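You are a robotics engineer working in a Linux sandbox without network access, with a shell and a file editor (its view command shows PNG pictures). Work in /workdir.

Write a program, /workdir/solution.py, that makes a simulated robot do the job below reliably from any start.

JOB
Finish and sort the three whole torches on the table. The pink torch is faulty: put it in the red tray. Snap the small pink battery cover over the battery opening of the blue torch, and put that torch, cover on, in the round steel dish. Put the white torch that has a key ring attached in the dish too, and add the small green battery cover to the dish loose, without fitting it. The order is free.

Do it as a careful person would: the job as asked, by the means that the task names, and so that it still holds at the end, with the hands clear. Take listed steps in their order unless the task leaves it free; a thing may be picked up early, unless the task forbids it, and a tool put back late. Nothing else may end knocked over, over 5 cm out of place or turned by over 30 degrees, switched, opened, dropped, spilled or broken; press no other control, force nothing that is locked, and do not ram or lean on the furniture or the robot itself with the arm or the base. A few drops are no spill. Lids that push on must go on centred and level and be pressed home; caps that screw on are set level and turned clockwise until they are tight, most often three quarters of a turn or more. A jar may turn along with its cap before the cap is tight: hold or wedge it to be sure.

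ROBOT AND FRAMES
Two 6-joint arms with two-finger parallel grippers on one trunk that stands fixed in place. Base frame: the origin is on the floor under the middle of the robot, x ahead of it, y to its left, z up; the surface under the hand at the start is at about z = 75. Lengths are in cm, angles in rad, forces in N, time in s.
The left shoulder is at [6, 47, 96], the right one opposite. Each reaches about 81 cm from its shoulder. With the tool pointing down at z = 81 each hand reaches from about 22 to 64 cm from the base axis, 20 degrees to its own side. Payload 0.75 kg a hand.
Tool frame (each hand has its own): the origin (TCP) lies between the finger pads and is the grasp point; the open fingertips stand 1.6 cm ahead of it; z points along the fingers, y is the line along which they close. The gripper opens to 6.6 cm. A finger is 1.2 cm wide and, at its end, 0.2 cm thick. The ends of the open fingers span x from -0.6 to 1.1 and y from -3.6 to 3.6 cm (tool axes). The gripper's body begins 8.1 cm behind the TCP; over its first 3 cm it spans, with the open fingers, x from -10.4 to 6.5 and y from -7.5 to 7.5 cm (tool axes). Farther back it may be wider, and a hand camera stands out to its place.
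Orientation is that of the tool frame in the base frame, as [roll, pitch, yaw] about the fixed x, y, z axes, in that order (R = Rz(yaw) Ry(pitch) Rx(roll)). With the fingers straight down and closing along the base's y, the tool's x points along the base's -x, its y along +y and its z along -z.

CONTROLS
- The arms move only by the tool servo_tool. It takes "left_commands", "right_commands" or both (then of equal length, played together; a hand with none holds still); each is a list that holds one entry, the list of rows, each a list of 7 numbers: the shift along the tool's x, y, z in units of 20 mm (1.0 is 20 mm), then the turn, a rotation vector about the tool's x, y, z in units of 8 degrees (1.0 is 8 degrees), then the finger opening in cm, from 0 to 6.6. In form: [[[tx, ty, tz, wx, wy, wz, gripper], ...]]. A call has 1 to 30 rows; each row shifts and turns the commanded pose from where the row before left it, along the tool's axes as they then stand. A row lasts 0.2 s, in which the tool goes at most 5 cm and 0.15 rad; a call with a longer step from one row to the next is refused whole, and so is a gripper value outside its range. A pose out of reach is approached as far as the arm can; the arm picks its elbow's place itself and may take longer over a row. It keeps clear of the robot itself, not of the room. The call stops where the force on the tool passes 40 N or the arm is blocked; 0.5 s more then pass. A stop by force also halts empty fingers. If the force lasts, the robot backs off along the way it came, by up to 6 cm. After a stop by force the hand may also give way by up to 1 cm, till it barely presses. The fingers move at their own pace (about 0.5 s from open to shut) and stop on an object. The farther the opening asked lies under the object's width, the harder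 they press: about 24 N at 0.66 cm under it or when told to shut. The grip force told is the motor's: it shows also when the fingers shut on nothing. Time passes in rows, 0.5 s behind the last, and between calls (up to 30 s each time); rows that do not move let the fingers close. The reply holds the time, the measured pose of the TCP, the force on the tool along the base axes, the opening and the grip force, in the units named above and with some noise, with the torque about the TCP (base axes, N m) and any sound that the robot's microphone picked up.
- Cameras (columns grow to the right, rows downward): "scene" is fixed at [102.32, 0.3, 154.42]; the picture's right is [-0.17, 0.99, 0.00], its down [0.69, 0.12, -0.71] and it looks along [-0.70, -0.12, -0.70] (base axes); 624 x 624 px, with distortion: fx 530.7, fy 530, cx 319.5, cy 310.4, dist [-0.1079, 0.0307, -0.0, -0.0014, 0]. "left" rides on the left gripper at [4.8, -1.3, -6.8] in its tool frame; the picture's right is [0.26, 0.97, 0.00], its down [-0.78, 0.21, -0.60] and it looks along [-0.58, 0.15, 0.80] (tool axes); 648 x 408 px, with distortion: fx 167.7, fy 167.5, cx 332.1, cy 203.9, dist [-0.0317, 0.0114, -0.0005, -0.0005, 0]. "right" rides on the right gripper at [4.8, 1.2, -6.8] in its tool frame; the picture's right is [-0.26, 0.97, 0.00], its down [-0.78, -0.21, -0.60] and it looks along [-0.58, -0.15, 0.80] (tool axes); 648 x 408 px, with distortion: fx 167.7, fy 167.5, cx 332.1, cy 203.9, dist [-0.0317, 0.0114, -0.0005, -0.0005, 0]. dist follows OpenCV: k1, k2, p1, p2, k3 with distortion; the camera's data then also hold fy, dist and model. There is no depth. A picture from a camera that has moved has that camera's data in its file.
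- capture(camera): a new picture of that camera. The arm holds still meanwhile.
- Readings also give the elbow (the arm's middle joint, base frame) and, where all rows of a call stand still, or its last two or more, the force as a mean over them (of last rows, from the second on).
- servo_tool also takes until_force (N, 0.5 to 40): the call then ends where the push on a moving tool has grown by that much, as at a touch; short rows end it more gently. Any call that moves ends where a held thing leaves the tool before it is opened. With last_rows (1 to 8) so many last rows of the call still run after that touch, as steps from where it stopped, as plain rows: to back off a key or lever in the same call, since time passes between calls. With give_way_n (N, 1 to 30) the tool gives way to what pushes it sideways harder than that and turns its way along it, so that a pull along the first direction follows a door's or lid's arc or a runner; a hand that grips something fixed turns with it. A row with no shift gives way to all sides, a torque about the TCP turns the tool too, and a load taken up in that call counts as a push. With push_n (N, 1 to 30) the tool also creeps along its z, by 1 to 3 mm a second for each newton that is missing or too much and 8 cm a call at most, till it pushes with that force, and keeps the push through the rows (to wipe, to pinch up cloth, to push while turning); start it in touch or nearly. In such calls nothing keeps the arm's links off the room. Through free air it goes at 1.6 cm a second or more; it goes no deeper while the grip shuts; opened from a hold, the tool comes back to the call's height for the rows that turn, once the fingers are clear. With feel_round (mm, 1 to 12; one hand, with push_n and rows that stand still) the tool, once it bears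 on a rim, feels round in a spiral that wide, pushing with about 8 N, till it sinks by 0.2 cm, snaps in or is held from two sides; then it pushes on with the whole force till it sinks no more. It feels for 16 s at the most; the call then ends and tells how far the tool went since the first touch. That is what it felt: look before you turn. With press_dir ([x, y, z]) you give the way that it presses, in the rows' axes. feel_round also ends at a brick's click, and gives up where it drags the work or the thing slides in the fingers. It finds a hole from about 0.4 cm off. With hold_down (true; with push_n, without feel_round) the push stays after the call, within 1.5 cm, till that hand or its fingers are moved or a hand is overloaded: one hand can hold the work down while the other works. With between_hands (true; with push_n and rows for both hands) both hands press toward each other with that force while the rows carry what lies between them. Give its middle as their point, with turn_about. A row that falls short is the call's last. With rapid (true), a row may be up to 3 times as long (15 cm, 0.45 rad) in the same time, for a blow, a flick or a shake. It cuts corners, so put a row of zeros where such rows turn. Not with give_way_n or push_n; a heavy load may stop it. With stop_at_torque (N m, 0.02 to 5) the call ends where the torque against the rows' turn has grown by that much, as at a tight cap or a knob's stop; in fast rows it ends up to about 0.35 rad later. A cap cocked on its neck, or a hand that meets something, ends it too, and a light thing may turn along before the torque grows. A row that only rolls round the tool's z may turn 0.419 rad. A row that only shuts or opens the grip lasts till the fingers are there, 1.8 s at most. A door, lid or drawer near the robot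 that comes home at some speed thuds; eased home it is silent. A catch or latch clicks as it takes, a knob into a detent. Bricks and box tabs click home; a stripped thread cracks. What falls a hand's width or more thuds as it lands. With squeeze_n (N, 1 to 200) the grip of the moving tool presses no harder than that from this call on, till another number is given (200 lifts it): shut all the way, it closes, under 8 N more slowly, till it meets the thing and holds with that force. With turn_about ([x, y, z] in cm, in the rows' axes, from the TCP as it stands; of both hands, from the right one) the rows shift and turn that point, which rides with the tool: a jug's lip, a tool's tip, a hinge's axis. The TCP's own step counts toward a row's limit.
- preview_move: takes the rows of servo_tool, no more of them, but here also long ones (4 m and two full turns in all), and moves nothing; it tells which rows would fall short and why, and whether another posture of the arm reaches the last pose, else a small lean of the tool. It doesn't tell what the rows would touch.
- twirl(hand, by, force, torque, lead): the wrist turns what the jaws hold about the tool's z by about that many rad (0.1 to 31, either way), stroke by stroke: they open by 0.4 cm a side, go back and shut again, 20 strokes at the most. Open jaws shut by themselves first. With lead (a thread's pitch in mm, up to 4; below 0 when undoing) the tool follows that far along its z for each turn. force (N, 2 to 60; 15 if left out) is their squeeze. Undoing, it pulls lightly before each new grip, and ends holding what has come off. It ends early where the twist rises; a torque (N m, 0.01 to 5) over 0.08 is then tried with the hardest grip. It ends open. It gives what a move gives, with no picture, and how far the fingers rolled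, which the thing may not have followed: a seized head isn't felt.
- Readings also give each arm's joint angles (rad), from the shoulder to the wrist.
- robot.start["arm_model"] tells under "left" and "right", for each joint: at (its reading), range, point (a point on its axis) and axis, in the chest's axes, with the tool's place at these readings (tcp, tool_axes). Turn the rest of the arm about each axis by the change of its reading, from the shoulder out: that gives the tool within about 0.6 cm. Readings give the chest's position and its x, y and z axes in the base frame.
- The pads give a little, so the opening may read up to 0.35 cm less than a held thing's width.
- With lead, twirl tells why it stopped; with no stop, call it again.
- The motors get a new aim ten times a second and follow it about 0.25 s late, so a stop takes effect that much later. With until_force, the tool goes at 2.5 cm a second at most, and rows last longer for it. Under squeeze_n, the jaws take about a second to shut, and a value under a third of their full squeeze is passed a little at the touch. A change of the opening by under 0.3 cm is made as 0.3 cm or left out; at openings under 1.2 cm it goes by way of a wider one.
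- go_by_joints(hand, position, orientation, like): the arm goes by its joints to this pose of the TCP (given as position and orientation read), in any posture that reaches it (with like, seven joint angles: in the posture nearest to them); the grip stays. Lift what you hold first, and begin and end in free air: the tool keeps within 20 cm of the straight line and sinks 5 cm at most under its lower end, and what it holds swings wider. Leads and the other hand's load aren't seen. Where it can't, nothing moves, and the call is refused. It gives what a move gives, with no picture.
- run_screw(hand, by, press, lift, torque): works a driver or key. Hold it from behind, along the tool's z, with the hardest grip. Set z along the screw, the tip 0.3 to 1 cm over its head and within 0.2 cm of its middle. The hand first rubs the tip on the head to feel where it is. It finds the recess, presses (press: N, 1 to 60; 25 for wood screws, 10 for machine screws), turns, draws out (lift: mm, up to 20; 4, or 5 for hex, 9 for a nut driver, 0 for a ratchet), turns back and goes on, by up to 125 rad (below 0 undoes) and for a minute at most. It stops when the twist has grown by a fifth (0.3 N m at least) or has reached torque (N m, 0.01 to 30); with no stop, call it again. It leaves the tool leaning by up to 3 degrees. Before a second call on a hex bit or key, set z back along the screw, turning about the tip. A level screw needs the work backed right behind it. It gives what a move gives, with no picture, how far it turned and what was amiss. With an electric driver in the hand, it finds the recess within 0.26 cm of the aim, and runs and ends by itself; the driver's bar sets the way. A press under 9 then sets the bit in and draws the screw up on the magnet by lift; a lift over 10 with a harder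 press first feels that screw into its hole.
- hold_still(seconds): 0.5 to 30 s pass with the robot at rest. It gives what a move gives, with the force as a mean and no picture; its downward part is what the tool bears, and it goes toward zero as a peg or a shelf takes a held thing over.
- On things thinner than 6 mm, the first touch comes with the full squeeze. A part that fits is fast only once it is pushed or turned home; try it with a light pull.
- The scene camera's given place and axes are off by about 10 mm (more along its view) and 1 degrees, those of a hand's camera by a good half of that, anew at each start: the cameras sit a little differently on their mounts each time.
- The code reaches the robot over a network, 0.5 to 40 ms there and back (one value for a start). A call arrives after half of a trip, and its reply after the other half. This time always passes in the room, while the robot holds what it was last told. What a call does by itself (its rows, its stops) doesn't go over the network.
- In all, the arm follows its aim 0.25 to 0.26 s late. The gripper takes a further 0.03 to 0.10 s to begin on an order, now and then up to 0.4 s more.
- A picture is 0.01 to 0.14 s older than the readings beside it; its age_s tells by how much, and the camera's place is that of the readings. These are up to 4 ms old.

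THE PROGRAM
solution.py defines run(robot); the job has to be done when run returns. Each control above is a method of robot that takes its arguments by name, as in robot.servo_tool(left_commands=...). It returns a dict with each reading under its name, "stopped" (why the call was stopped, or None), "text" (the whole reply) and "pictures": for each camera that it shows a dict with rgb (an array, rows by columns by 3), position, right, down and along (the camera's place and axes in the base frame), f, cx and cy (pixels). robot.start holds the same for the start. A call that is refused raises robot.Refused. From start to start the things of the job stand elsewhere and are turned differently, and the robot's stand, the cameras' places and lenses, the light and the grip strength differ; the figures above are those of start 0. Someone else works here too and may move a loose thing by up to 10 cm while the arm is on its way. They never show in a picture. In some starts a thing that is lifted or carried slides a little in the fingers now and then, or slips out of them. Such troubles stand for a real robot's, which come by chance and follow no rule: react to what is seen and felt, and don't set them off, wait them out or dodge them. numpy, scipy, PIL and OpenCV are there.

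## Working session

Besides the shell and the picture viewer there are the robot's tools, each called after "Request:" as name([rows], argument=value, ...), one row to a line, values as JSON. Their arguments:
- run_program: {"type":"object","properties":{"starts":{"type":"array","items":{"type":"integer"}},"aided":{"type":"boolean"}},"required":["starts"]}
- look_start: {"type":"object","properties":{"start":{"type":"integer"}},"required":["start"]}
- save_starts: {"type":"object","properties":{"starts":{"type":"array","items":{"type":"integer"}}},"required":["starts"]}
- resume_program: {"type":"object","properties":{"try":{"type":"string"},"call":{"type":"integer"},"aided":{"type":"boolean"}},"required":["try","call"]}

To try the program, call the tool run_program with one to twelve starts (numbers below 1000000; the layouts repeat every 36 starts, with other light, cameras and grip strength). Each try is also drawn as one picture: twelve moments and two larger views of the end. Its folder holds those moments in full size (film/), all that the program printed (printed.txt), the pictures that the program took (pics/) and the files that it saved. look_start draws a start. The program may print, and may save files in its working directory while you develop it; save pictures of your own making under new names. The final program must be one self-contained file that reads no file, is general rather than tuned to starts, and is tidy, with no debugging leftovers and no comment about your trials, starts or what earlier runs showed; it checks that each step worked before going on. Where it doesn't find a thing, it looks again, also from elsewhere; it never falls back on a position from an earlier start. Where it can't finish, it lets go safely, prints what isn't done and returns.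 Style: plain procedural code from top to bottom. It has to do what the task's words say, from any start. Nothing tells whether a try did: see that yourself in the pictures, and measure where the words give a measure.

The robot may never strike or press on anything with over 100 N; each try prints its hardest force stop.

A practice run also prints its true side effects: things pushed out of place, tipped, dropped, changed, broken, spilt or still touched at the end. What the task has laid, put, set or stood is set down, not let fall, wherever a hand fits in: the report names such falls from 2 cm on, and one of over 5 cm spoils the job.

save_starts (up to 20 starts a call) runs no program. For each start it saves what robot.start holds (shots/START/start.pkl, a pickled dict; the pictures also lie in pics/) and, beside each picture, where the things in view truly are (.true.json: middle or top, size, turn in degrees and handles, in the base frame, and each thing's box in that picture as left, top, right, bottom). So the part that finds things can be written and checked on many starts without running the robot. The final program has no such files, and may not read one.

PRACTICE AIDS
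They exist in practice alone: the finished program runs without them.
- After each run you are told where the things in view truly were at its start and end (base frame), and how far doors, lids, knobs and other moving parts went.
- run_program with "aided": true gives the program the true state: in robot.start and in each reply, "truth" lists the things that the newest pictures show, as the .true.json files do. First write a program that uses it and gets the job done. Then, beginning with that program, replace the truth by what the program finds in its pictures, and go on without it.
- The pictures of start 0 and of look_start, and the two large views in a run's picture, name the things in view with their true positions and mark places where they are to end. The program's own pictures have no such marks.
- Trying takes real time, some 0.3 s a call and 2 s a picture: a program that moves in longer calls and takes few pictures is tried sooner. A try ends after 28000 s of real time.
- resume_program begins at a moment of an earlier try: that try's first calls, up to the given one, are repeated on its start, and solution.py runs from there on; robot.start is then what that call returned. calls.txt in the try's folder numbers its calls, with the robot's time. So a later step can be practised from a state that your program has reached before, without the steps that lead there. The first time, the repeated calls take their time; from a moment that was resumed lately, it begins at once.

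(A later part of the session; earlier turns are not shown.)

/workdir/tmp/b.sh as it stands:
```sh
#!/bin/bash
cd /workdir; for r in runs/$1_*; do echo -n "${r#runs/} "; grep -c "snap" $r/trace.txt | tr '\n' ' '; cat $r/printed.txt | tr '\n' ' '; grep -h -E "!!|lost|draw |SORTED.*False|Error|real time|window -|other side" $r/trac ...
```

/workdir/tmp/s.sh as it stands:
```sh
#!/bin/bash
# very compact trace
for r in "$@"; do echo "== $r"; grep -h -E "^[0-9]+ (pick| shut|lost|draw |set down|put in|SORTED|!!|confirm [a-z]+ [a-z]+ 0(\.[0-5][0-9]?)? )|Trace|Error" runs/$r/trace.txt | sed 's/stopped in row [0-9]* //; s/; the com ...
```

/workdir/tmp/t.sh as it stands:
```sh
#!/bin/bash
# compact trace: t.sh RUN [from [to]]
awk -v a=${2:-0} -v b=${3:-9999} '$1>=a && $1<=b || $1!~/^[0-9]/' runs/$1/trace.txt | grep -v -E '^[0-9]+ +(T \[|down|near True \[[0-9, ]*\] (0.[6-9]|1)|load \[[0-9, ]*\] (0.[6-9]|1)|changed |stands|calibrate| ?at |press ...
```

Request:
run_program(starts=[1044,1037,67,76,2000,2001,2002,2003,2004,2005,2006,2007])

```text
start 1044: the program ran to its end; ended at 1719 s after 611 calls; force stops 0; side effects: none; picture: runs/083_start1044/film.png
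truly, at the start (base frame, cm): torch middle [47.0, 13.6, 76.5], turned 27.0 degrees; red reject tray middle [25.6, 23.2, 76.7], turned 152.0 degrees; covered torch middle [24.8, 6.5, 76.5], turned -31.0 degrees; steel parts dish middle [41.7, -13.1, 76.7], turned -73.0 degrees; battery cover middle [21.7, -24.2, 75.2], turned 134.0 degrees; torch middle [64.9, -22.9, 76.2], turned -69.0 degrees; battery cover middle [35.0, 10.0, 75.2], turned 90.0 degrees; index card middle [51.0, -57.0, 75.1], turned 90.0 degrees; tuck box lid middle [67.0, -37.0, 80.4], turned to -0.0 degrees (shut 0.0, open 150.0); sponge middle [64.5, -56.0, 76.6]; mating upper half middle [57.0, 13.8, 75.7], turned 41.0 degrees; tuck box middle [66.7, -37.0, 77.7], turned 90.0 degrees; lower shell middle [58.5, 9.9, 75.7], turned 71.0 degrees; light module middle [58.4, 3.9, 75.7], turned -131.0 degrees; light module middle [58.1, -2.0, 75.5], turned -96.0 degrees; mating upper half middle [63.0, 9.3, 75.7], turned -166.0 degrees
truly, at the end (base frame, cm): torch middle [28.3, 27.2, 77.0], turned 155.0 degrees; red reject tray middle [25.6, 23.2, 76.7], turned 152.0 degrees; covered torch middle [43.9, -14.4, 76.6], turned 73.0 degrees; steel parts dish middle [41.6, -13.1, 76.7], turned -74.0 degrees; battery cover middle [39.9, -11.9, 75.6], turned 38.0 degrees; torch middle [40.3, -10.9, 76.9], turned 22.0 degrees; press lever middle [53.9, 51.2, 100.2], turned to -0.0 degrees (shut 0.0, open 100.0); press ram middle [59.0, 47.0, 91.0], slid to -0.0 (shut 0.0, open 5.2); microfibre cloth middle [29.8, -66.3, 75.3], its own corners [[40.6, -76.5, 75.3], [40.1, -56.1, 75.3], [19.5, -56.5, 75.3], [20.0, -76.9, 75.4]], 100% lying open; index card middle [51.0, -57.0, 75.1], turned 90.0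 degrees; screw jar middle [46.0, 66.0, 78.0], turned 90.0 degrees; hair tie middle [66.7, -36.2, 81.1], turned 90.0 degrees; tuck box lid middle [67.0, -37.0, 80.4], turned to -0.0 degrees (shut 0.0, open 150.0); mating upper half middle [57.0, 13.8, 75.7], turned 41.0 degrees
truly, parts that move: tuck box lid turns from 0 (shut) to 150 (open) degrees: -0 at the start, -0 to -0 on the way, -0 at the end; press lever turns from 0 (shut) to 100 (open) degrees: -0 at the start, -0 to -0 on the way, -0 at the end; press ram slides from 0 (shut) to 52 (open) mm: -0 at the start, -0 to -0 on the way, -0 at the end; torch button slides from 0 (shut) to 1 (open) mm: -0 at the start, -0 to -0 on the way, -0 at the end
Not done: the pink torch is not in the tray.

start 1037: the program ran to its end; ended at 564 s after 267 calls; force stops 0; side effects: none; picture: runs/083_start1037/film.png
truly, at the start (base frame, cm): torch middle [40.5, 3.6, 76.5], turned 139.0 degrees; red reject tray middle [31.4, 27.6, 76.7], turned 166.0 degrees; covered torch middle [21.5, -18.1, 76.5], turned 171.0 degrees; steel parts dish middle [47.7, -26.6, 76.7], turned -108.0 degrees; battery cover middle [31.1, -16.9, 75.2], turned 5.0 degrees; torch middle [59.9, -32.9, 76.2], turned -69.0 degrees; hair tie middle [61.7, -46.2, 81.1], turned 90.0 degrees; tuck box lid middle [62.0, -47.0, 80.4], turned to -0.0 degrees (shut 0.0, open 150.0); tuck box middle [61.7, -47.0, 77.7], turned 90.0 degrees; battery cover middle [30.0, 0.0, 75.2], turned 90.0 degrees; tumbler lid middle [73.7, -41.6, 92.5], turned 90.0 degrees; drinking tumbler middle [73.7, -41.6, 83.4], turned 90.0 degrees; mating upper half middle [52.0, 3.8, 75.7], turned 41.0 degrees; sponge middle [59.5, -66.0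, 76.6]; index card middle [46.0, -67.0, 75.1], turned 90.0 degrees; lower shell middle [53.5, -0.1, 75.7], turned 71.0 degrees
truly, at the end (base frame, cm): torch middle [29.6, 26.4, 76.6], turned 117.0 degrees; red reject tray middle [31.4, 27.6, 76.7], turned 166.0 degrees; covered torch middle [48.5, -28.1, 76.9], turned 29.0 degrees; steel parts dish middle [47.7, -26.6, 76.7], turned -108.0 degrees; battery cover middle [47.8, -26.6, 75.6], turned 29.0 degrees; torch middle [47.4, -25.3, 76.7], turned 18.0 degrees; press lever middle [48.9, 41.2, 100.2], turned to -0.0 degrees (shut 0.0, open 100.0); press ram middle [54.0, 37.0, 91.0], slid to -0.0 (shut 0.0, open 5.2); battery cover middle [47.7, -28.0, 78.7], turned 29.0 degrees; screw jar middle [41.0, 56.0, 78.0], turned 90.0 degrees; hair tie middle [61.7, -46.2, 81.1], turned 90.0 degrees; tuck box lid middle [62.0, -47.0, 80.4], turned to -0.0 degrees (shut 0.0, open 150.0); tuck box middle [61.7, -47.0, 77.7], turned 90.0 degrees; light module middle [53.1, -12.0, 75.5], turned -96.0 degrees; index card middle [46.0, -67.0, 75.1], turned 90.0 degrees; light module middle [57.0, -15.9, 75.5], turned -80.0 degrees
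truly, parts that move: tuck box lid turns from 0 (shut) to 150 (open) degrees: -0 at the start, -0 to -0 on the way, -0 at the end; press lever turns from 0 (shut) to 100 (open) degrees: -0 at the start, -0 to -0 on the way, -0 at the end; press ram slides from 0 (shut) to 52 (open) mm: -0 at the start, -0 to -0 on the way, -0 at the end; screwdriver direction slider slides from 0 (shut) to 7 (open) mm: 0 at the start, 0 to 0 on the way, 0 at the end; screwdriver run key slides from 0 (shut) to 2 (open) mm: -0 at the start, -0 to -0 on the way, -0 at the end; torch button slides from 0 (shut) to 1 (open) mm: -0 at the start, -0 to -0 on the way, -0 at the end

start 67: the program ran to its end; ended at 682 s after 309 calls; force stops 0; side effects: none; picture: runs/083_start67/film.png
truly, at the start (base frame, cm): torch middle [39.9, -5.6, 76.5], turned -86.0 degrees; red reject tray middle [31.5, 15.3, 76.7], turned 7.0 degrees; covered torch middle [20.9, -10.9, 76.5], turned -27.0 degrees; steel parts dish middle [42.7, -30.3, 76.7], turned 155.0 degrees; battery cover middle [26.3, -41.0, 75.2], turned 28.0 degrees; torch middle [59.9, -32.9, 76.2], turned -69.0 degrees; hair tie middle [61.7, -46.2, 81.1], turned 90.0 degrees; tuck box lid middle [62.0, -47.0, 80.4], turned to -0.0 degrees (shut 0.0, open 150.0); battery cover middle [30.0, 0.0, 75.2], turned 90.0 degrees; tuck box middle [61.7, -47.0, 77.7], turned 90.0 degrees; tumbler lid middle [73.7, -41.6, 92.5], turned 90.0 degrees; mating upper half middle [52.0, 3.8, 75.7], turned 41.0 degrees; drinking tumbler middle [73.7, -41.6, 83.4], turned 90.0 degrees; lower shell middle [53.5, -0.1, 75.7], turned 71.0 degrees; light module middle [53.4, -6.1, 75.7], turned -131.0 degrees; sponge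 middle [59.5, -66.0, 76.6]
truly, at the end (base frame, cm): torch middle [33.0, 16.7, 76.6], turned -53.0 degrees; red reject tray middle [31.5, 15.3, 76.7], turned 7.0 degrees; covered torch middle [42.7, -31.3, 76.7], turned -143.0 degrees; steel parts dish middle [42.7, -30.3, 76.7], turned 155.0 degrees; torch middle [41.1, -28.7, 76.7], turned 40.0 degrees; press lever middle [48.9, 41.2, 100.2], turned to -0.0 degrees (shut 0.0, open 100.0); battery cover middle [42.6, -29.6, 78.0], turned -143.0 degrees; press ram middle [54.0, 37.0, 91.0], slid to -0.0 (shut 0.0, open 5.2); screw jar middle [41.0, 56.0, 78.0], turned 90.0 degrees; hair tie middle [61.7, -46.2, 81.1], turned 90.0 degrees; tuck box lid middle [62.0, -47.0, 80.4], turned to -0.0 degrees (shut 0.0, open 150.0); tuck box middle [61.7, -47.0, 77.7], turned 90.0 degrees; index card middle [46.0, -67.0, 75.1], turned 90.0 degrees; light module middle [53.1, -12.0, 75.5], turned -96.0 degrees; light module middle [57.0, -15.9, 75.5], turned -80.0 degrees; pliers middle [24.9, 73.8, 75.8], turned 180.0 degrees
truly, parts that move: tuck box lid turns from 0 (shut) to 150 (open) degrees: -0 at the start, -0 to -0 on the way, -0 at the end; press lever turns from 0 (shut) to 100 (open) degrees: -0 at the start, -0 to -0 on the way, -0 at the end; press ram slides from 0 (shut) to 52 (open) mm: -0 at the start, -0 to -0 on the way, -0 at the end; screwdriver direction slider slides from 0 (shut) to 7 (open) mm: 0 at the start, 0 to 0 on the way, 0 at the end; screwdriver run key slides from 0 (shut) to 2 (open) mm: -0 at the start, -0 to -0 on the way, -0 at the end; torch button slides from 0 (shut) to 1 (open) mm: -0 at the start, -0 to -0 on the way, -0 at the end

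start 76: the program ran to its end; ended at 495 s after 263 calls; force stops 0; side effects: none; picture: runs/083_start76/film.png
truly, at the start (base frame, cm): torch middle [47.4, 20.1, 76.5], turned -119.0 degrees; red reject tray middle [31.9, 35.6, 76.7], turned -26.0 degrees; covered torch middle [28.8, -13.3, 76.5], turned -148.0 degrees; steel parts dish middle [49.4, -12.9, 76.7], turned -7.0 degrees; battery cover middle [25.3, -21.4, 75.2], turned 85.0 degrees; torch middle [64.9, -22.9, 76.2], turned -69.0 degrees; battery cover middle [35.0, 10.0, 75.2], turned 90.0 degrees; light module middle [58.1, -2.0, 75.5], turned -96.0 degrees; light module middle [62.0, -5.9, 75.5], turned -80.0 degrees; light module middle [58.4, 3.9, 75.7], turned -131.0 degrees; light module middle [62.3, -0.5, 75.7], turned 59.0 degrees; light module middle [61.6, 2.3, 75.7], turned -106.0 degrees; lower shell middle [58.5, 9.9, 75.7], turned 71.0 degrees; light module middle [67.7, -10.7, 75.7], turned -17.0 degrees; light module middle [66.5, -2.5, 75.7], turned -95.0 degrees; mating upper half middle [57.0, 13.8, 75.7], turned 41.0 degrees
truly, at the end (base frame, cm): torch middle [35.1, 39.0, 77.0], turned -38.0 degrees; red reject tray middle [31.9, 35.6, 76.7], turned -26.0 degrees; covered torch middle [51.0, -15.2, 76.9], turned 46.0 degrees; steel parts dish middle [49.4, -12.9, 76.7], turned -7.0 degrees; battery cover middle [49.5, -12.9, 75.6], turned 48.0 degrees; torch middle [48.4, -11.8, 76.7], turned 55.0 degrees; press lever middle [53.9, 51.2, 100.2], turned to -0.0 degrees (shut 0.0, open 100.0); press ram middle [59.0, 47.0, 91.0], slid to -0.0 (shut 0.0, open 5.2); microfibre cloth middle [29.8, -66.3, 75.3], its own corners [[40.6, -76.5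, 75.3], [40.1, -56.1, 75.3], [19.5, -56.5, 75.3], [20.0, -76.9, 75.4]], 100% lying open; battery cover middle [50.8, -15.9, 78.8], turned 58.0 degrees; index card middle [51.0, -57.0, 75.1], turned 90.0 degrees; screw jar middle [46.0, 66.0, 78.0], turned 90.0 degrees; hair tie middle [66.7, -36.2, 81.1], turned 90.0 degrees; tuck box lid middle [67.0, -37.0, 80.4], turned to -0.0 degrees (shut 0.0, open 150.0)
truly, parts that move: press lever turns from 0 (shut) to 100 (open) degrees: -0 at the start, -0 to -0 on the way, -0 at the end; press ram slides from 0 (shut) to 52 (open) mm: -0 at the start, -0 to -0 on the way, -0 at the end; screwdriver direction slider slides from 0 (shut) to 7 (open) mm: 0 at the start, 0 to 0 on the way, 0 at the end; tuck box lid turns from 0 (shut) to 150 (open) degrees: -0 at the start, -0 to -0 on the way, -0 at the end; torch button slides from 0 (shut) to 1 (open) mm: -0 at the start, -0 to -0 on the way, -0 at the end

start 2000: the program ran to its end; ended at 633 s after 300 calls; force stops 0; side effects: none; picture: runs/083_start2000/film.png
truly, at the start (base frame, cm): torch middle [46.9, 8.9, 76.5], turned -85.0 degrees; red reject tray middle [36.9, 22.7, 76.7], turned 153.0 degrees; covered torch middle [27.8, 9.3, 76.5], turned -117.0 degrees; steel parts dish middle [45.6, -6.9, 76.7], turned -40.0 degrees; battery cover middle [22.8, -12.5, 75.2], turned -124.0 degrees; torch middle [64.9, -22.9, 76.2], turned -69.0 degrees; battery cover middle [35.0, 10.0, 75.2], turned 90.0 degrees; mating upper half middle [57.0, 13.8, 75.7], turned 41.0 degrees; lower shell middle [58.5, 9.9, 75.7], turned 71.0 degrees; light module middle [58.4, 3.9, 75.7], turned -131.0 degrees; mating upper half middle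 [63.0, 9.3, 75.7], turned -166.0 degrees; light module middle [58.1, -2.0, 75.5], turned -96.0 degrees; light module middle [61.6, 2.3, 75.7], turned -106.0 degrees; mating upper half middle [64.9, 13.5, 75.5], turned 161.0 degrees; mating upper half middle [64.1, 6.3, 75.9], turned 112.0 degrees; light module middle [62.3, -0.5, 75.7], turned 59.0 degrees
truly, at the end (base frame, cm): torch middle [39.0, 24.0, 76.6], turned -54.0 degrees; red reject tray middle [36.9, 22.7, 76.7], turned 153.0 degrees; covered torch middle [47.1, -8.1, 76.9], turned 53.0 degrees; steel parts dish middle [45.6, -6.9, 76.7], turned -40.0 degrees; battery cover middle [45.5, -4.2, 75.6], turned 160.0 degrees; torch middle [44.8, -6.0, 76.8], turned 38.0 degrees; press lever middle [53.9, 51.2, 100.2], turned to -0.0 degrees (shut 0.0, open 100.0); press ram middle [59.0, 47.0, 91.0], slid to -0.0 (shut 0.0, open 5.2); microfibre cloth middle [29.8, -66.3, 75.3], its own corners [[40.6, -76.5, 75.3], [40.1, -56.1, 75.3], [19.5, -56.5, 75.3], [20.0, -76.9, 75.4]], 100% lying open; index card middle [51.0, -57.0, 75.1], turned 90.0 degrees; screw jar middle [46.0, 66.0, 78.0], turned 90.0 degrees; battery cover middle [46.3, -8.4, 78.7], turned 56.0 degrees; hair tie middle [66.7, -36.2, 81.1], turned 90.0 degrees; tuck box lid middle [67.0, -37.0, 80.4], turned to -0.0 degrees (shut 0.0, open 150.0); mating upper half middle [57.0, 13.8, 75.7], turned 41.0 degrees
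truly, parts that move: press lever turns from 0 (shut) to 100 (open) degrees: -0 at the start, -0 to -0 on the way, -0 at the end; press ram slides from 0 (shut) to 52 (open) mm: -0 at the start, -0 to -0 on the way, -0 at the end; tuck box lid turns from 0 (shut) to 150 (open) degrees: -0 at the start, -0 to -0 on the way, -0 at the end; torch button slides from 0 (shut) to 1 (open) mm: -0 at the start, -0 to -0 on the way, -0 at the end

start 2001: the program ran to its end; ended at 571 s after 290 calls; force stops 0; side effects: none; picture: runs/083_start2001/film.png
truly, at the start (base frame, cm): torch middle [44.4, 4.8, 76.5], turned -120.0 degrees; red reject tray middle [37.0, 28.6, 76.7], turned -38.0 degrees; covered torch middle [33.3, -0.4, 76.5], turned -17.0 degrees; steel parts dish middle [51.1, -15.6, 76.7], turned 170.0 degrees; battery cover middle [24.8, -9.5, 75.2], turned -69.0 degrees; torch middle [64.9, -22.9, 76.2], turned -69.0 degrees; battery cover middle [35.0, 10.0, 75.2], turned 90.0 degrees; light module middle [58.1, -2.0, 75.5], turned -96.0 degrees; mating upper half middle [57.0, 13.8, 75.7], turned 41.0 degrees; light module middle [62.0, -5.9, 75.5], turned -80.0 degrees; lower shell middle [58.5, 9.9, 75.7], turned 71.0 degrees; light module middle [58.4, 3.9, 75.7], turned -131.0 degrees; light module middle [62.3, -0.5, 75.7], turned 59.0 degrees; light module middle [67.7, -10.7, 75.7], turned -17.0 degrees; hair tie middle [66.7, -36.2, 81.1], turned 90.0 degrees; light module middle [61.6, 2.3, 75.7], turned -106.0 degrees
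truly, at the end (base frame, cm): torch middle [36.9, 28.6, 76.9], turned -31.0 degrees; red reject tray middle [37.0, 28.6, 76.7], turned -38.0 degrees; covered torch middle [52.3, -17.4, 76.9], turned 55.0 degrees; steel parts dish middle [51.1, -15.6, 76.7], turned 170.0 degrees; battery cover middle [51.1, -16.0, 75.6], turned -133.0 degrees; torch middle [50.7, -14.5, 76.6], turned 36.0 degrees; battery cover middle [51.4, -17.7, 78.7], turned 56.0 degrees; microfibre cloth middle [29.8, -66.3, 75.3], its own corners [[40.6, -76.5, 75.3], [40.1, -56.1, 75.3], [19.5, -56.5, 75.3], [20.0, -76.9, 75.4]], 100% lying open; index card middle [51.0, -57.0, 75.1], turned 90.0 degrees; hair tie middle [66.7, -36.2, 81.1], turned 90.0 degrees; tuck box lid middle [67.0, -37.0, 80.4], turned to -0.0 degrees (shut 0.0, open 150.0); mating upper half middle [57.0, 13.8, 75.7], turned 41.0 degrees
truly, parts that move: press lever turns from 0 (shut) to 100 (open) degrees: -0 at the start, -0 to -0 on the way, -0 at the end; press ram slides from 0 (shut) to 52 (open) mm: -0 at the start, -0 to -0 on the way, -0 at the end; tuck box lid turns from 0 (shut) to 150 (open) degrees: -0 at the start, -0 to -0 on the way, -0 at the end; screwdriver direction slider slides from 0 (shut) to 7 (open) mm: 0 at the start, 0 to 0 on the way, 0 at the end; module switch slides from 0 (shut) to 0 (open) mm: -0 at the start, -0 to -0 on the way, -0 at the end; torch button slides from 0 (shut) to 1 (open) mm: -0 at the start, -0 to -0 on the way, -0 at the end

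start 2002: the program ran to its end; ended at 600 s after 295 calls; force stops 0; side effects: none; picture: runs/083_start2002/film.png
truly, at the start (base frame, cm): torch middle [47.0, -4.2, 76.5], turned 25.0 degrees; red reject tray middle [40.7, 11.5, 76.7], turned -148.0 degrees; covered torch middle [36.3, -4.6, 76.5], turned 169.0 degrees; steel parts dish middle [47.0, -18.4, 76.7], turned -147.0 degrees; battery cover middle [39.4, -31.0, 75.2], turned -151.0 degrees; torch middle [64.9, -32.9, 76.2], turned -69.0 degrees; battery cover middle [35.0, 0.0, 75.2], turned 90.0 degrees; mating upper half middle [57.0, 3.8, 75.7], turned 41.0 degrees; lower shell middle [58.5, -0.1, 75.7], turned 71.0 degrees; light module middle [58.4, -6.1, 75.7], turned -131.0 degrees; mating upper half middle [63.0, -0.7, 75.7], turned -166.0 degrees; light module middle [58.1, -12.0, 75.5], turned -96.0 degrees; light module middle [61.6, -7.7, 75.7], turned -106.0 degrees; mating upper half middle [64.9, 3.5, 75.5], turned 161.0 degrees; mating upper half middle [64.1, -3.7, 75.9], turned 112.0 degrees; light module middle [62.3, -10.5, 75.7], turned 59.0 degrees
truly, at the end (base frame, cm): torch middle [40.3, 11.7, 76.9], turned 134.0 degrees; red reject tray middle [40.7, 11.5, 76.7], turned -148.0 degrees; covered torch middle [47.8, -19.4, 76.6], turned 54.0 degrees; steel parts dish middle [47.0, -18.4, 76.7], turned -147.0 degrees; torch middle [45.3, -16.4, 76.7], turned -127.0 degrees; press ram middle [59.0, 37.0, 91.0], slid to -0.0 (shut 0.0, open 5.2); screw jar middle [46.0, 56.0, 78.0], turned 90.0 degrees; battery cover middle [45.8, -19.1, 76.3], turned 54.0 degrees; hair tie middle [66.7, -46.2, 81.1], turned 90.0 degrees
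truly, parts that move: press lever turns from 0 (shut) to 100 (open) degrees: -0 at the start, -0 to -0 on the way, -0 at the end; press ram slides from 0 (shut) to 52 (open) mm: -0 at the start, -0 to -0 on the way, -0 at the end; screwdriver direction slider slides from 0 (shut) to 7 (open) mm: 0 at the start, 0 to 0 on the way, 0 at the end; screwdriver run key slides from 0 (shut) to 2 (open) mm: -0 at the start, -0 to -0 on the way, -0 at the end; tuck box lid turns from 0 (shut) to 150 (open) degrees: -0 at the start, -0 to -0 on the way, -0 at the end; torch button slides from 0 (shut) to 1 (open) mm: -0 at the start, -0 to -0 on the way, -0 at the end

start 2003: the program ran to its end; ended at 526 s after 270 calls; force stops 0; side effects: none; picture: runs/083_start2003/film.png
truly, at the start (base frame, cm): torch middle [48.6, -0.7, 76.5], turned -50.0 degrees; red reject tray middle [35.0, 31.8, 76.7], turned 141.0 degrees; covered torch middle [28.0, -0.2, 76.5], turned -85.0 degrees; steel parts dish middle [44.9, -22.2, 76.7], turned 106.0 degrees; battery cover middle [33.4, -30.3, 75.2], turned 88.0 degrees; torch middle [64.9, -27.9, 76.2], turned -69.0 degrees; battery cover middle [35.0, 5.0, 75.2], turned 90.0 degrees; hair tie middle [66.7, -41.2, 81.1], turned 90.0 degrees; tuck box lid middle [67.0, -42.0, 80.4], turned to -0.0 degrees (shut 0.0, open 150.0); mating upper half middle [57.0, 8.8, 75.7], turned 41.0 degrees; lower shell middle [58.5, 4.9, 75.7], turned 71.0 degrees; tuck box middle [66.7, -42.0, 77.7], turned 90.0 degrees; light module middle [58.4, -1.1, 75.7], turned -131.0 degrees; tumbler lid middle [78.7, -36.6, 92.5], turned 90.0 degrees; light module middle [58.1, -7.0, 75.5], turned -96.0 degrees; mating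 upper half middle [63.0, 4.3, 75.7], turned -166.0 degrees
truly, at the end (base frame, cm): torch middle [36.7, 33.5, 76.6], turned -40.0 degrees; red reject tray middle [35.0, 31.8, 76.7], turned 141.0 degrees; covered torch middle [45.2, -23.0, 76.7], turned 40.0 degrees; steel parts dish middle [44.9, -22.2, 76.7], turned 106.0 degrees; torch middle [43.7, -20.2, 76.7], turned -140.0 degrees; press lever middle [53.9, 46.2, 100.2], turned to -0.0 degrees (shut 0.0, open 100.0); battery cover middle [43.6, -22.5, 77.9], turned 41.0 degrees; press ram middle [59.0, 42.0, 91.0], slid to -0.0 (shut 0.0, open 5.2); screw jar middle [46.0, 61.0, 78.0], turned 90.0 degrees; microfibre cloth middle [29.8, -71.3, 75.3], its own corners [[40.6, -81.5, 75.3], [40.1, -61.1, 75.3], [19.5, -61.5, 75.3], [20.0, -81.9, 75.4]], 100% lying open; hair tie middle [66.7, -41.2, 81.1], turned 90.0 degrees; tuck box lid middle [67.0, -42.0, 80.4], turned to -0.0 degrees (shut 0.0, open 150.0)
truly, parts that move: tuck box lid turns from 0 (shut) to 150 (open) degrees: -0 at the start, -0 to -0 on the way, -0 at the end; press lever turns from 0 (shut) to 100 (open) degrees: -0 at the start, -0 to -0 on the way, -0 at the end; press ram slides from 0 (shut) to 52 (open) mm: -0 at the start, -0 to -0 on the way, -0 at the end; screwdriver direction slider slides from 0 (shut) to 7 (open) mm: 0 at the start, 0 to 0 on the way, 0 at the end; screwdriver run key slides from 0 (shut) to 2 (open) mm: -0 at the start, -0 to -0 on the way, -0 at the end; torch button slides from 0 (shut) to 1 (open) mm: -0 at the start, -0 to -0 on the way, -0 at the end

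start 2004: the program ran to its end; ended at 521 s after 259 calls; force stops 0; side effects: none; picture: runs/083_start2004/film.png
truly, at the start (base frame, cm): torch middle [45.2, -4.4, 76.5], turned -79.0 degrees; red reject tray middle [26.9, 32.8, 76.7], turned -19.0 degrees; covered torch middle [32.0, 14.4, 76.5], turned -159.0 degrees; steel parts dish middle [40.3, -19.2, 76.7], turned 114.0 degrees; battery cover middle [24.9, -7.6, 75.2], turned 147.0 degrees; torch middle [59.9, -22.9, 76.2], turned -69.0 degrees; battery cover middle [30.0, 10.0, 75.2], turned 90.0 degrees; mating upper half middle [52.0, 13.8, 75.7], turned 41.0 degrees; lower shell middle [53.5, 9.9, 75.7], turned 71.0 degrees; light module middle [53.4, 3.9, 75.7], turned -131.0 degrees; light module middle [53.1, -2.0, 75.5], turned -96.0 degrees; mating upper half middle [58.0, 9.3, 75.7], turned -166.0 degrees; light module middle [56.6, 2.3, 75.7], turned -106.0 degrees; mating upper half middle [59.1, 6.3, 75.9], turned 112.0 degrees; mating upper half middle [59.9, 13.5, 75.5], turned 161.0 degrees; light module middle [57.3, -0.5, 75.7], turned 59.0 degrees
truly, at the end (base frame, cm): torch middle [25.8, 32.1, 76.6], turned 130.0 degrees; red reject tray middle [26.9, 32.8, 76.7], turned -19.0 degrees; covered torch middle [41.7, -20.3, 76.8], turned 38.0 degrees; steel parts dish middle [40.2, -19.3, 76.7], turned 114.0 degrees; battery cover middle [37.0, -17.4, 75.6], turned 60.0 degrees; torch middle [39.7, -18.4, 76.7], turned 34.0 degrees; press ram middle [54.0, 47.0, 91.0], slid to -0.0 (shut 0.0, open 5.2); battery cover middle [40.5, -19.9, 78.4], turned 43.0 degrees; index card middle [46.0, -57.0, 75.1], turned 90.0 degrees; microfibre cloth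 middle [24.8, -66.3, 75.3], its own corners [[35.6, -76.5, 75.3], [35.1, -56.1, 75.3], [14.5, -56.5, 75.3], [15.0, -76.9, 75.4]], 100% lying open; hair tie middle [61.7, -36.2, 81.1], turned 90.0 degrees; tuck box lid middle [62.0, -37.0, 80.4], turned to -0.0 degrees (shut 0.0, open 150.0); tuck box middle [61.7, -37.0, 77.7], turned 90.0 degrees; mating upper half middle [52.0, 13.8, 75.7], turned 41.0 degrees; sponge middle [59.5, -56.0, 76.6]
truly, parts that move: press lever turns from 0 (shut) to 100 (open) degrees: -0 at the start, -0 to -0 on the way, -0 at the end; press ram slides from 0 (shut) to 52 (open) mm: -0 at the start, -0 to -0 on the way, -0 at the end; tuck box lid turns from 0 (shut) to 150 (open) degrees: -0 at the start, -0 to -0 on the way, -0 at the end; screwdriver direction slider slides from 0 (shut) to 7 (open) mm: 0 at the start, 0 to 0 on the way, 0 at the end; screwdriver run key slides from 0 (shut) to 2 (open) mm: -0 at the start, -0 to -0 on the way, -0 at the end; module switch slides from 0 (shut) to 0 (open) mm: -0 at the start, -0 to -0 on the way, -0 at the end; torch button slides from 0 (shut) to 1 (open) mm: -0 at the start, -0 to -0 on the way, -0 at the end

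start 2005: the program ran to its end; ended at 550 s after 278 calls; force stops 0; side effects: none; picture: runs/083_start2005/film.png
truly, at the start (base frame, cm): torch middle [44.9, 0.6, 76.5], turned -107.0 degrees; red reject tray middle [35.4, 28.5, 76.7], turned -124.0 degrees; covered torch middle [34.9, -7.9, 76.5], turned -167.0 degrees; steel parts dish middle [45.7, -24.4, 76.7], turned 53.0 degrees; battery cover middle [33.4, -24.4, 75.2], turned 2.0 degrees; torch middle [59.9, -27.9, 76.2], turned -69.0 degrees; battery cover middle [30.0, 5.0, 75.2], turned 90.0 degrees; light module middle [53.1, -7.0, 75.5], turned -96.0 degrees; light module middle [57.0, -10.9, 75.5], turned -80.0 degrees; light module middle [57.3, -5.5, 75.7], turned 59.0 degrees; light module middle [53.4, -1.1, 75.7], turned -131.0 degrees; light module middle [62.7, -15.7, 75.7], turned -17.0 degrees; light module middle [56.6, -2.7, 75.7], turned -106.0 degrees; light module middle [61.5, -7.5, 75.7], turned -95.0 degrees; hair tie middle [61.7, -41.2, 81.1], turned 90.0 degrees; light module middle [61.3, -3.7, 75.7], turned -144.0 degrees
truly, at the end (base frame, cm): torch middle [36.2, 30.5, 76.6], turned -23.0 degrees; red reject tray middle [35.4, 28.5, 76.7], turned -124.0 degrees; covered torch middle [47.3, -25.6, 76.9], turned 43.0 degrees; steel parts dish middle [45.7, -24.4, 76.7], turned 53.0 degrees; torch middle [44.9, -22.9, 76.8], turned 18.0 degrees; press lever middle [48.9, 46.2, 100.2], turned to -0.0 degrees (shut 0.0, open 100.0); press ram middle [54.0, 42.0, 91.0], slid to -0.0 (shut 0.0, open 5.2); battery cover middle [46.8, -26.1, 78.8], turned 42.0 degrees; screw jar middle [41.0, 61.0, 78.0], turned 90.0 degrees; hair tie middle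 [61.7, -41.2, 81.1], turned 90.0 degrees; index card middle [46.0, -62.0, 75.1], turned 90.0 degrees; tuck box lid middle [62.0, -42.0, 80.4], turned to -0.0 degrees (shut 0.0, open 150.0); tuck box middle [61.7, -42.0, 77.7], turned 90.0 degrees; microfibre cloth middle [24.8, -71.3, 75.3], its own corners [[35.7, -81.5, 75.3], [35.2, -61.0, 75.3], [14.6, -61.5, 75.3], [15.1, -81.9, 75.4]], 100% lying open; mating upper half middle [52.0, 8.8, 75.7], turned 41.0 degrees
truly, parts that move: press lever turns from 0 (shut) to 100 (open) degrees: -0 at the start, -0 to -0 on the way, -0 at the end; press ram slides from 0 (shut) to 52 (open) mm: -0 at the start, -0 to -0 on the way, -0 at the end; screwdriver direction slider slides from 0 (shut) to 7 (open) mm: 0 at the start, 0 to 0 on the way, 0 at the end; screwdriver run key slides from 0 (shut) to 2 (open) mm: -0 at the start, -0 to -0 on the way, -0 at the end; tuck box lid turns from 0 (shut) to 150 (open) degrees: -0 at the start, -0 to -0 on the way, -0 at the end; torch button slides from 0 (shut) to 1 (open) mm: -0 at the start, -0 to -0 on the way, -0 at the end; module switch slides from 0 (shut) to 0 (open) mm: -0 at the start, -0 to -0 on the way, -0 at the end

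start 2006: the program ran to its end; ended at 783 s after 410 calls; force stops 0; side effects: none; picture: runs/083_start2006/film.png
truly, at the start (base frame, cm): torch middle [52.9, 3.4, 76.5], turned 104.0 degrees; red reject tray middle [36.5, 26.0, 76.7], turned -19.0 degrees; covered torch middle [28.0, 1.5, 76.5], turned 34.0 degrees; steel parts dish middle [53.2, -13.4, 76.7], turned 108.0 degrees; battery cover middle [31.3, -18.6, 75.2], turned -162.0 degrees; torch middle [69.9, -27.8, 76.2], turned -69.0 degrees; battery cover middle [40.0, 5.0, 75.2], turned 90.0 degrees; mating upper half middle [62.0, 8.8, 75.7], turned 41.0 degrees; lower shell middle [63.5, 4.9, 75.7], turned 71.0 degrees; light module middle [63.4, -1.1, 75.7], turned -131.0 degrees; light module middle [63.1, -6.9, 75.5], turned -96.0 degrees; mating upper half middle [68.0, 4.4, 75.7], turned -166.0 degrees; light module middle [66.6, -2.7, 75.7], turned -106.0 degrees; mating upper half middle [69.1, 1.4, 75.9], turned 112.0 degrees; mating upper half middle [69.9, 8.5, 75.5], turned 161.0 degrees; light module middle [67.3, -5.5, 75.7], turned 59.0 degrees
truly, at the end (base frame, cm): torch middle [36.0, 26.6, 76.9], turned 136.0 degrees; red reject tray middle [36.5, 26.0, 76.7], turned -19.0 degrees; covered torch middle [54.2, -14.1, 76.6], turned 39.0 degrees; steel parts dish middle [53.2, -13.4, 76.7], turned 107.0 degrees; torch middle [52.1, -11.4, 76.7], turned 24.0 degrees; press lever middle [58.9, 46.2, 100.2], turned to -0.0 degrees (shut 0.0, open 100.0); press ram middle [64.0, 42.0, 91.0], slid to -0.0 (shut 0.0, open 5.2); screw jar middle [51.0, 61.0, 78.0], turned 90.0 degrees; battery cover middle [52.3, -13.3, 77.1], turned 39.0 degrees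; microfibre cloth middle [34.8, -71.3, 75.3], its own corners [[45.7, -81.5, 75.3], [45.2, -61.0, 75.3], [24.6, -61.5, 75.3], [25.1, -81.9, 75.4]], 100% lying open; index card middle [56.0, -62.0, 75.1], turned 90.0 degrees
truly, parts that move: press lever turns from 0 (shut) to 100 (open) degrees: -0 at the start, -0 to -0 on the way, -0 at the end; press ram slides from 0 (shut) to 52 (open) mm: -0 at the start, -0 to -0 on the way, -0 at the end; screwdriver direction slider slides from 0 (shut) to 7 (open) mm: 0 at the start, 0 to 0 on the way, 0 at the end; tuck box lid turns from 0 (shut) to 150 (open) degrees: -0 at the start, -0 to -0 on the way, -0 at the end; torch button slides from 0 (shut) to 1 (open) mm: -0 at the start, -0 to -0 on the way, -0 at the end; module switch slides from 0 (shut) to 0 (open) mm: -0 at the start, -0 to -0 on the way, -0 at the end

start 2007: the program ran to its end; ended at 493 s after 252 calls; force stops 0; side effects: none; picture: runs/083_start2007/film.png
truly, at the start (base frame, cm): torch middle [54.0, -7.3, 76.5], turned 109.0 degrees; red reject tray middle [38.2, 31.1, 76.7], turned -6.0 degrees; covered torch middle [27.7, -8.4, 76.5], turned -154.0 degrees; steel parts dish middle [54.8, -27.0, 76.7], turned -119.0 degrees; battery cover middle [30.6, -24.0, 75.2], turned 174.0 degrees; torch middle [69.9, -27.8, 76.2], turned -69.0 degrees; battery cover middle [40.0, 5.0, 75.2], turned 90.0 degrees; mating upper half middle [62.0, 8.8, 75.7], turned 41.0 degrees; lower shell middle [63.5, 4.9, 75.7], turned 71.0 degrees; light module middle [63.4, -1.1, 75.7], turned -131.0 degrees; light module middle [63.1, -6.9, 75.5], turned -96.0 degrees; mating upper half middle [68.0, 4.4, 75.7], turned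 -166.0 degrees; light module middle [66.6, -2.7, 75.7], turned -106.0 degrees; mating upper half middle [69.1, 1.4, 75.9], turned 112.0 degrees; light module middle [67.3, -5.5, 75.7], turned 59.0 degrees; mating upper half middle [69.9, 8.5, 75.5], turned 161.0 degrees
truly, at the end (base frame, cm): torch middle [38.5, 33.1, 76.6], turned 151.0 degrees; red reject tray middle [38.2, 31.1, 76.7], turned -6.0 degrees; covered torch middle [55.8, -27.9, 76.7], turned 19.0 degrees; steel parts dish middle [54.8, -27.0, 76.7], turned -119.0 degrees; torch middle [54.6, -25.3, 76.6], turned 13.0 degrees; press lever middle [58.9, 46.2, 100.2], turned to -0.0 degrees (shut 0.0, open 100.0); battery cover middle [54.5, -27.0, 78.1], turned 17.0 degrees; press ram middle [64.0, 42.0, 91.0], slid to -0.0 (shut 0.0, open 5.2); screw jar middle [51.0, 61.0, 78.0], turned 90.0 degrees; microfibre cloth middle [34.8, -71.3, 75.3], its own corners [[45.7, -81.5, 75.3], [45.2, -61.0, 75.3], [24.6, -61.5, 75.3], [25.1, -81.9, 75.4]], 100% lying open
truly, parts that move: press lever turns from 0 (shut) to 100 (open) degrees: -0 at the start, -0 to -0 on the way, -0 at the end; press ram slides from 0 (shut) to 52 (open) mm: -0 at the start, -0 to -0 on the way, -0 at the end; screwdriver direction slider slides from 0 (shut) to 7 (open) mm: 0 at the start, 0 to 0 on the way, 0 at the end; tuck box lid turns from 0 (shut) to 150 (open) degrees: -0 at the start, -0 to -0 on the way, -0 at the end; module switch slides from 0 (shut) to 0 (open) mm: -0 at the start, -0 to -0 on the way, -0 at the end; torch button slides from 0 (shut) to 1 (open) mm: -0 at the start, -0 to -0 on the way, -0 at the end
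```

```bash
cd /workdir; tmp/b.sh 083; W=400 tmp/s.sh 083_start1044 083_start2006 083_start76; W=150 tmp/t.sh 083_start1044 30 130
```

```text
083_start1037 1 267 |
083_start1044 1 Not done: the pink torch is not in the tray. 64 SORTED pink torch True False|72 SORTED pink torch False False|111 SORTED pink torch False False|132 draw right 2.3 6.2 |178 !! drop|178 lost green cover 0.0|207 SORTED green cover False False|207 draw right 1.8 3.4 |247  other side |468 SORTED pink torch False False|507 SORTED pink torch False False|520 SORTED pink torch False False|559 SORTED pink torch False False|572 SORTED pink torch False False|611 SORTED pink torch False False|611 |
083_start2000 1 55 draw right 2.3 5.1 |300 |
083_start2001 1 290 |
083_start2002 1 295 |
083_start2003 1 270 |
083_start2004 1 69 !! drop|69 lost green cover 0.0|73 SORTED green cover False False|81  other side |215 !! drop|215 lost pink cover 0.0|259 |
083_start2005 1 278 |
083_start2006 1 204 !! drop|205 lost pink cover 0.0|255 SORTED blue torch False False|410 |
083_start2007 1 252 |
083_start67 1 309 |
083_start76 1 263 |
== 083_start1044
34 left pink-torch (0,15,0,2.475) shut 2.46 PUT => True False
 [66 confirm pink torch 0.43 [15, 14] <[27.31 27.19 76.5 ] [ 1. 6. 160.]>] => False False
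 [74 confirm pink torch 0.44 [17, 16] <[27.38 27.2 76.5 ] [ 1. 6. 160.]>] => False False
 [132 draw right 2.3 6.2 <[ 22.02 -24.47 76.98] [180. 0. 180.]> [1. 0. 0.]]
167 right green-cover (180,12,0,-0.2) shut 1.19 PUT [178 !! (right hand): the held thing left the tool] [178 lost green cover 0.0] => False False
 [207 draw right 1.8 3.4 <[ 24.8 -25.89 76.98] [180. 0. 180.]> [1. 0. 0.]]
241 right green-cover (180,0,0,-0.2) shut 1.19 PUT => True True
273 right white-torch (0,0,21,2.4) shut 2.46 PUT => True True
302 left pink-cover (0,0,0,-0.2)
311 left blue-torch (180,0,0,2.2) shut 2.43 SET
341 right blue-torch (0,24,0,-1.1) shut 2.16 SET
362 right blue-torch (0,40,0,-1.1) shut 2.16
383 left pink-cover (180,-24,0,-0.2) shut 1.19 [438 !! heard: snap] PUT => True True
 [462 confirm pink torch 0.4 [16, 15] <[27.32 26.4 76.5 ] [ 1. 6. 160.]>] => False False
 [470 confirm pink torch 0.43 [17, 14] <[27.27 26.3 76.5 ] [ 1. 6. 160.]>] => False False
 [514 confirm pink torch 0.45 [15, 16] <[27.32 27.24 76.5 ] [ 1. 6. 159.]>] => False False
 [522 confirm pink torch 0.46 [15, 18] <[27.25 27.24 76.5 ] [ 1. 6. 159.]>] => False False
 [566 confirm pink torch 0.43 [16, 17] <[27.28 27.24 76.5 ] [ 1. 6. 159.]>] => False False
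 [574 confirm pink torch 0.41 [16, 15] <[27.16 27.2 76.5 ] [ 1. 6. 160.]>] => False False

== 083_start2006
30 left pink-torch (0,-30,0,2.55) shut 2.43 PUT => True True
56 right green-cover (0,0,0,-0.2) shut 1.18 PUT => True True
83 right white-torch (0,15,26,2.475) shut 2.47 PUT => True True
109 left pink-cover (0,-12,0,-0.2)
118 left blue-torch (0,0,0,2.4) shut 2.43 SET
146 right blue-torch (0,24,0,-1.1) shut 2.17 SET
169 right blue-torch (0,40,0,-1.1) shut 2.17
193 left pink-cover (180,-24,0,-0.2) shut 1.14 [204 !! (left hand): the held thing left the tool] [205 lost pink cover 0.0] SET => False False
 [257 confirm pink cover 0 [57, 277] None]
261 right pink-cover (180,12,0,-0.2)
270 right pink-cover (180,12,0,-0.2) shut 1.18 SET
295 right blue-torch (0,40,0,-1.1) shut 2.17
316 left pink-cover (180,-24,0,-0.2) shut 1.18 [391 !! heard: snap] PUT => True True

== 083_start76
34 left pink-torch (180,0,0,2.2) shut 2.43 PUT => True True
66 right green-cover (180,-12,0,-0.2) shut 1.17 PUT => True True
93 right white-torch (0,0,21,2.4) shut 2.46 PUT => True True
123 left pink-cover (0,0,0,-0.2)
135 right blue-torch (0,24,0,-1.1) shut 2.16 SET
159 right blue-torch (0,40,0,-1.1) shut 2.16
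181 left pink-cover (180,-24,0,-0.2) shut 1.17 [245 !! heard: snap] PUT => True True

31   sight dish 0.9 <[ 41.93 -13.43  75.  ] [ 1. -1. -0.]>
31   sight tray 0.83 <[25.91 23.12 75.  ] [ -0.  -1. 152.]>
31   sight pink torch 0.89 <[47.44 13.41 76.5 ] [-0.  7. 28.]>
31   sight white torch 0.89 <[ 65.28 -23.35  76.2 ] [-98.   0. -65.]> 0.74 [56.77 12.77] 0.59 [ 50.39 -52.36]
31   sight blue torch 0.87 <[25.25  6.63 76.2 ] [-98.  -0. -37.]> 0.6 [66.28 20.35]
31   sight pink cover 0.93 <[35.33  9.95 75.  ] [ -0.   0. -91.]>
31   sight green cover 0.69 <[64.36 20.83 75.  ] [ -0.  -0. -85.]> 0.59 [70.82 20.  ]
31 reach pink torch 0.2 0.2
34 confirm pink torch 0.91 [186] <[47.29 13.28 76.52] [ 0.  8. 27.]>
34 pick left pink torch (0, 15, 0, 2.475) 2.6
41  shut 2.46 2.6 [-0.06  0.    0.01  0.    0.   -0.  ]
41 put in pink torch <[24.71 25.16 77.79] [-180.  -15.  135.]>
64   sight tray 0.75 <[25.96 23.17 75.  ] [ -1.  -1. 152.]>
64   sight pink torch 0.81 <[28.88 27.75 76.2 ] [ 98.  -0. 162.]> 0.57 [ 73.88 -33.28]
64   sight green cover 0.69 <[64.37 20.83 75.  ] [  0.  -0. -85.]> 0.58 [70.83 20.03]
64 SORTED pink torch True False
64 reach pink torch 9.5 9.5
66 confirm pink torch 0.43 [15, 14] <[27.31 27.19 76.5 ] [  1.   6. 160.]>
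72   sight pink torch 0.81 <[28.88 27.74 76.2 ] [ 98.  -0. 162.]>
72   sight green cover 0.68 <[64.36 20.83 75.  ] [  0.  -0. -85.]> 0.59 [70.84 20.02]
72 SORTED pink torch False False
72 reach pink torch 9.4 9.4
74 confirm pink torch 0.44 [17, 16] <[27.38 27.2  76.5 ] [  1.   6. 160.]>
80   sight pink torch 0.81 <[28.88 27.74 76.2 ] [ 98.  -0. 162.]>
80   sight green cover 0.7 <[64.36 20.85 75.  ] [  0.  -0. -86.]> 0.6 [70.83 20.02]
85   sight pink torch 0.81 <[28.88 27.75 76.2 ] [ 98.  -0. 162.]>
87   sight pink torch 0.88 <[28.7  26.99 76.5 ] [ -0.   7. 154.]>
111 SORTED pink torch False False
116   sight green cover 0.69 <[64.37 20.84 75.  ] [  0.  -0. -85.]> 0.58 [70.84 20.01]
```

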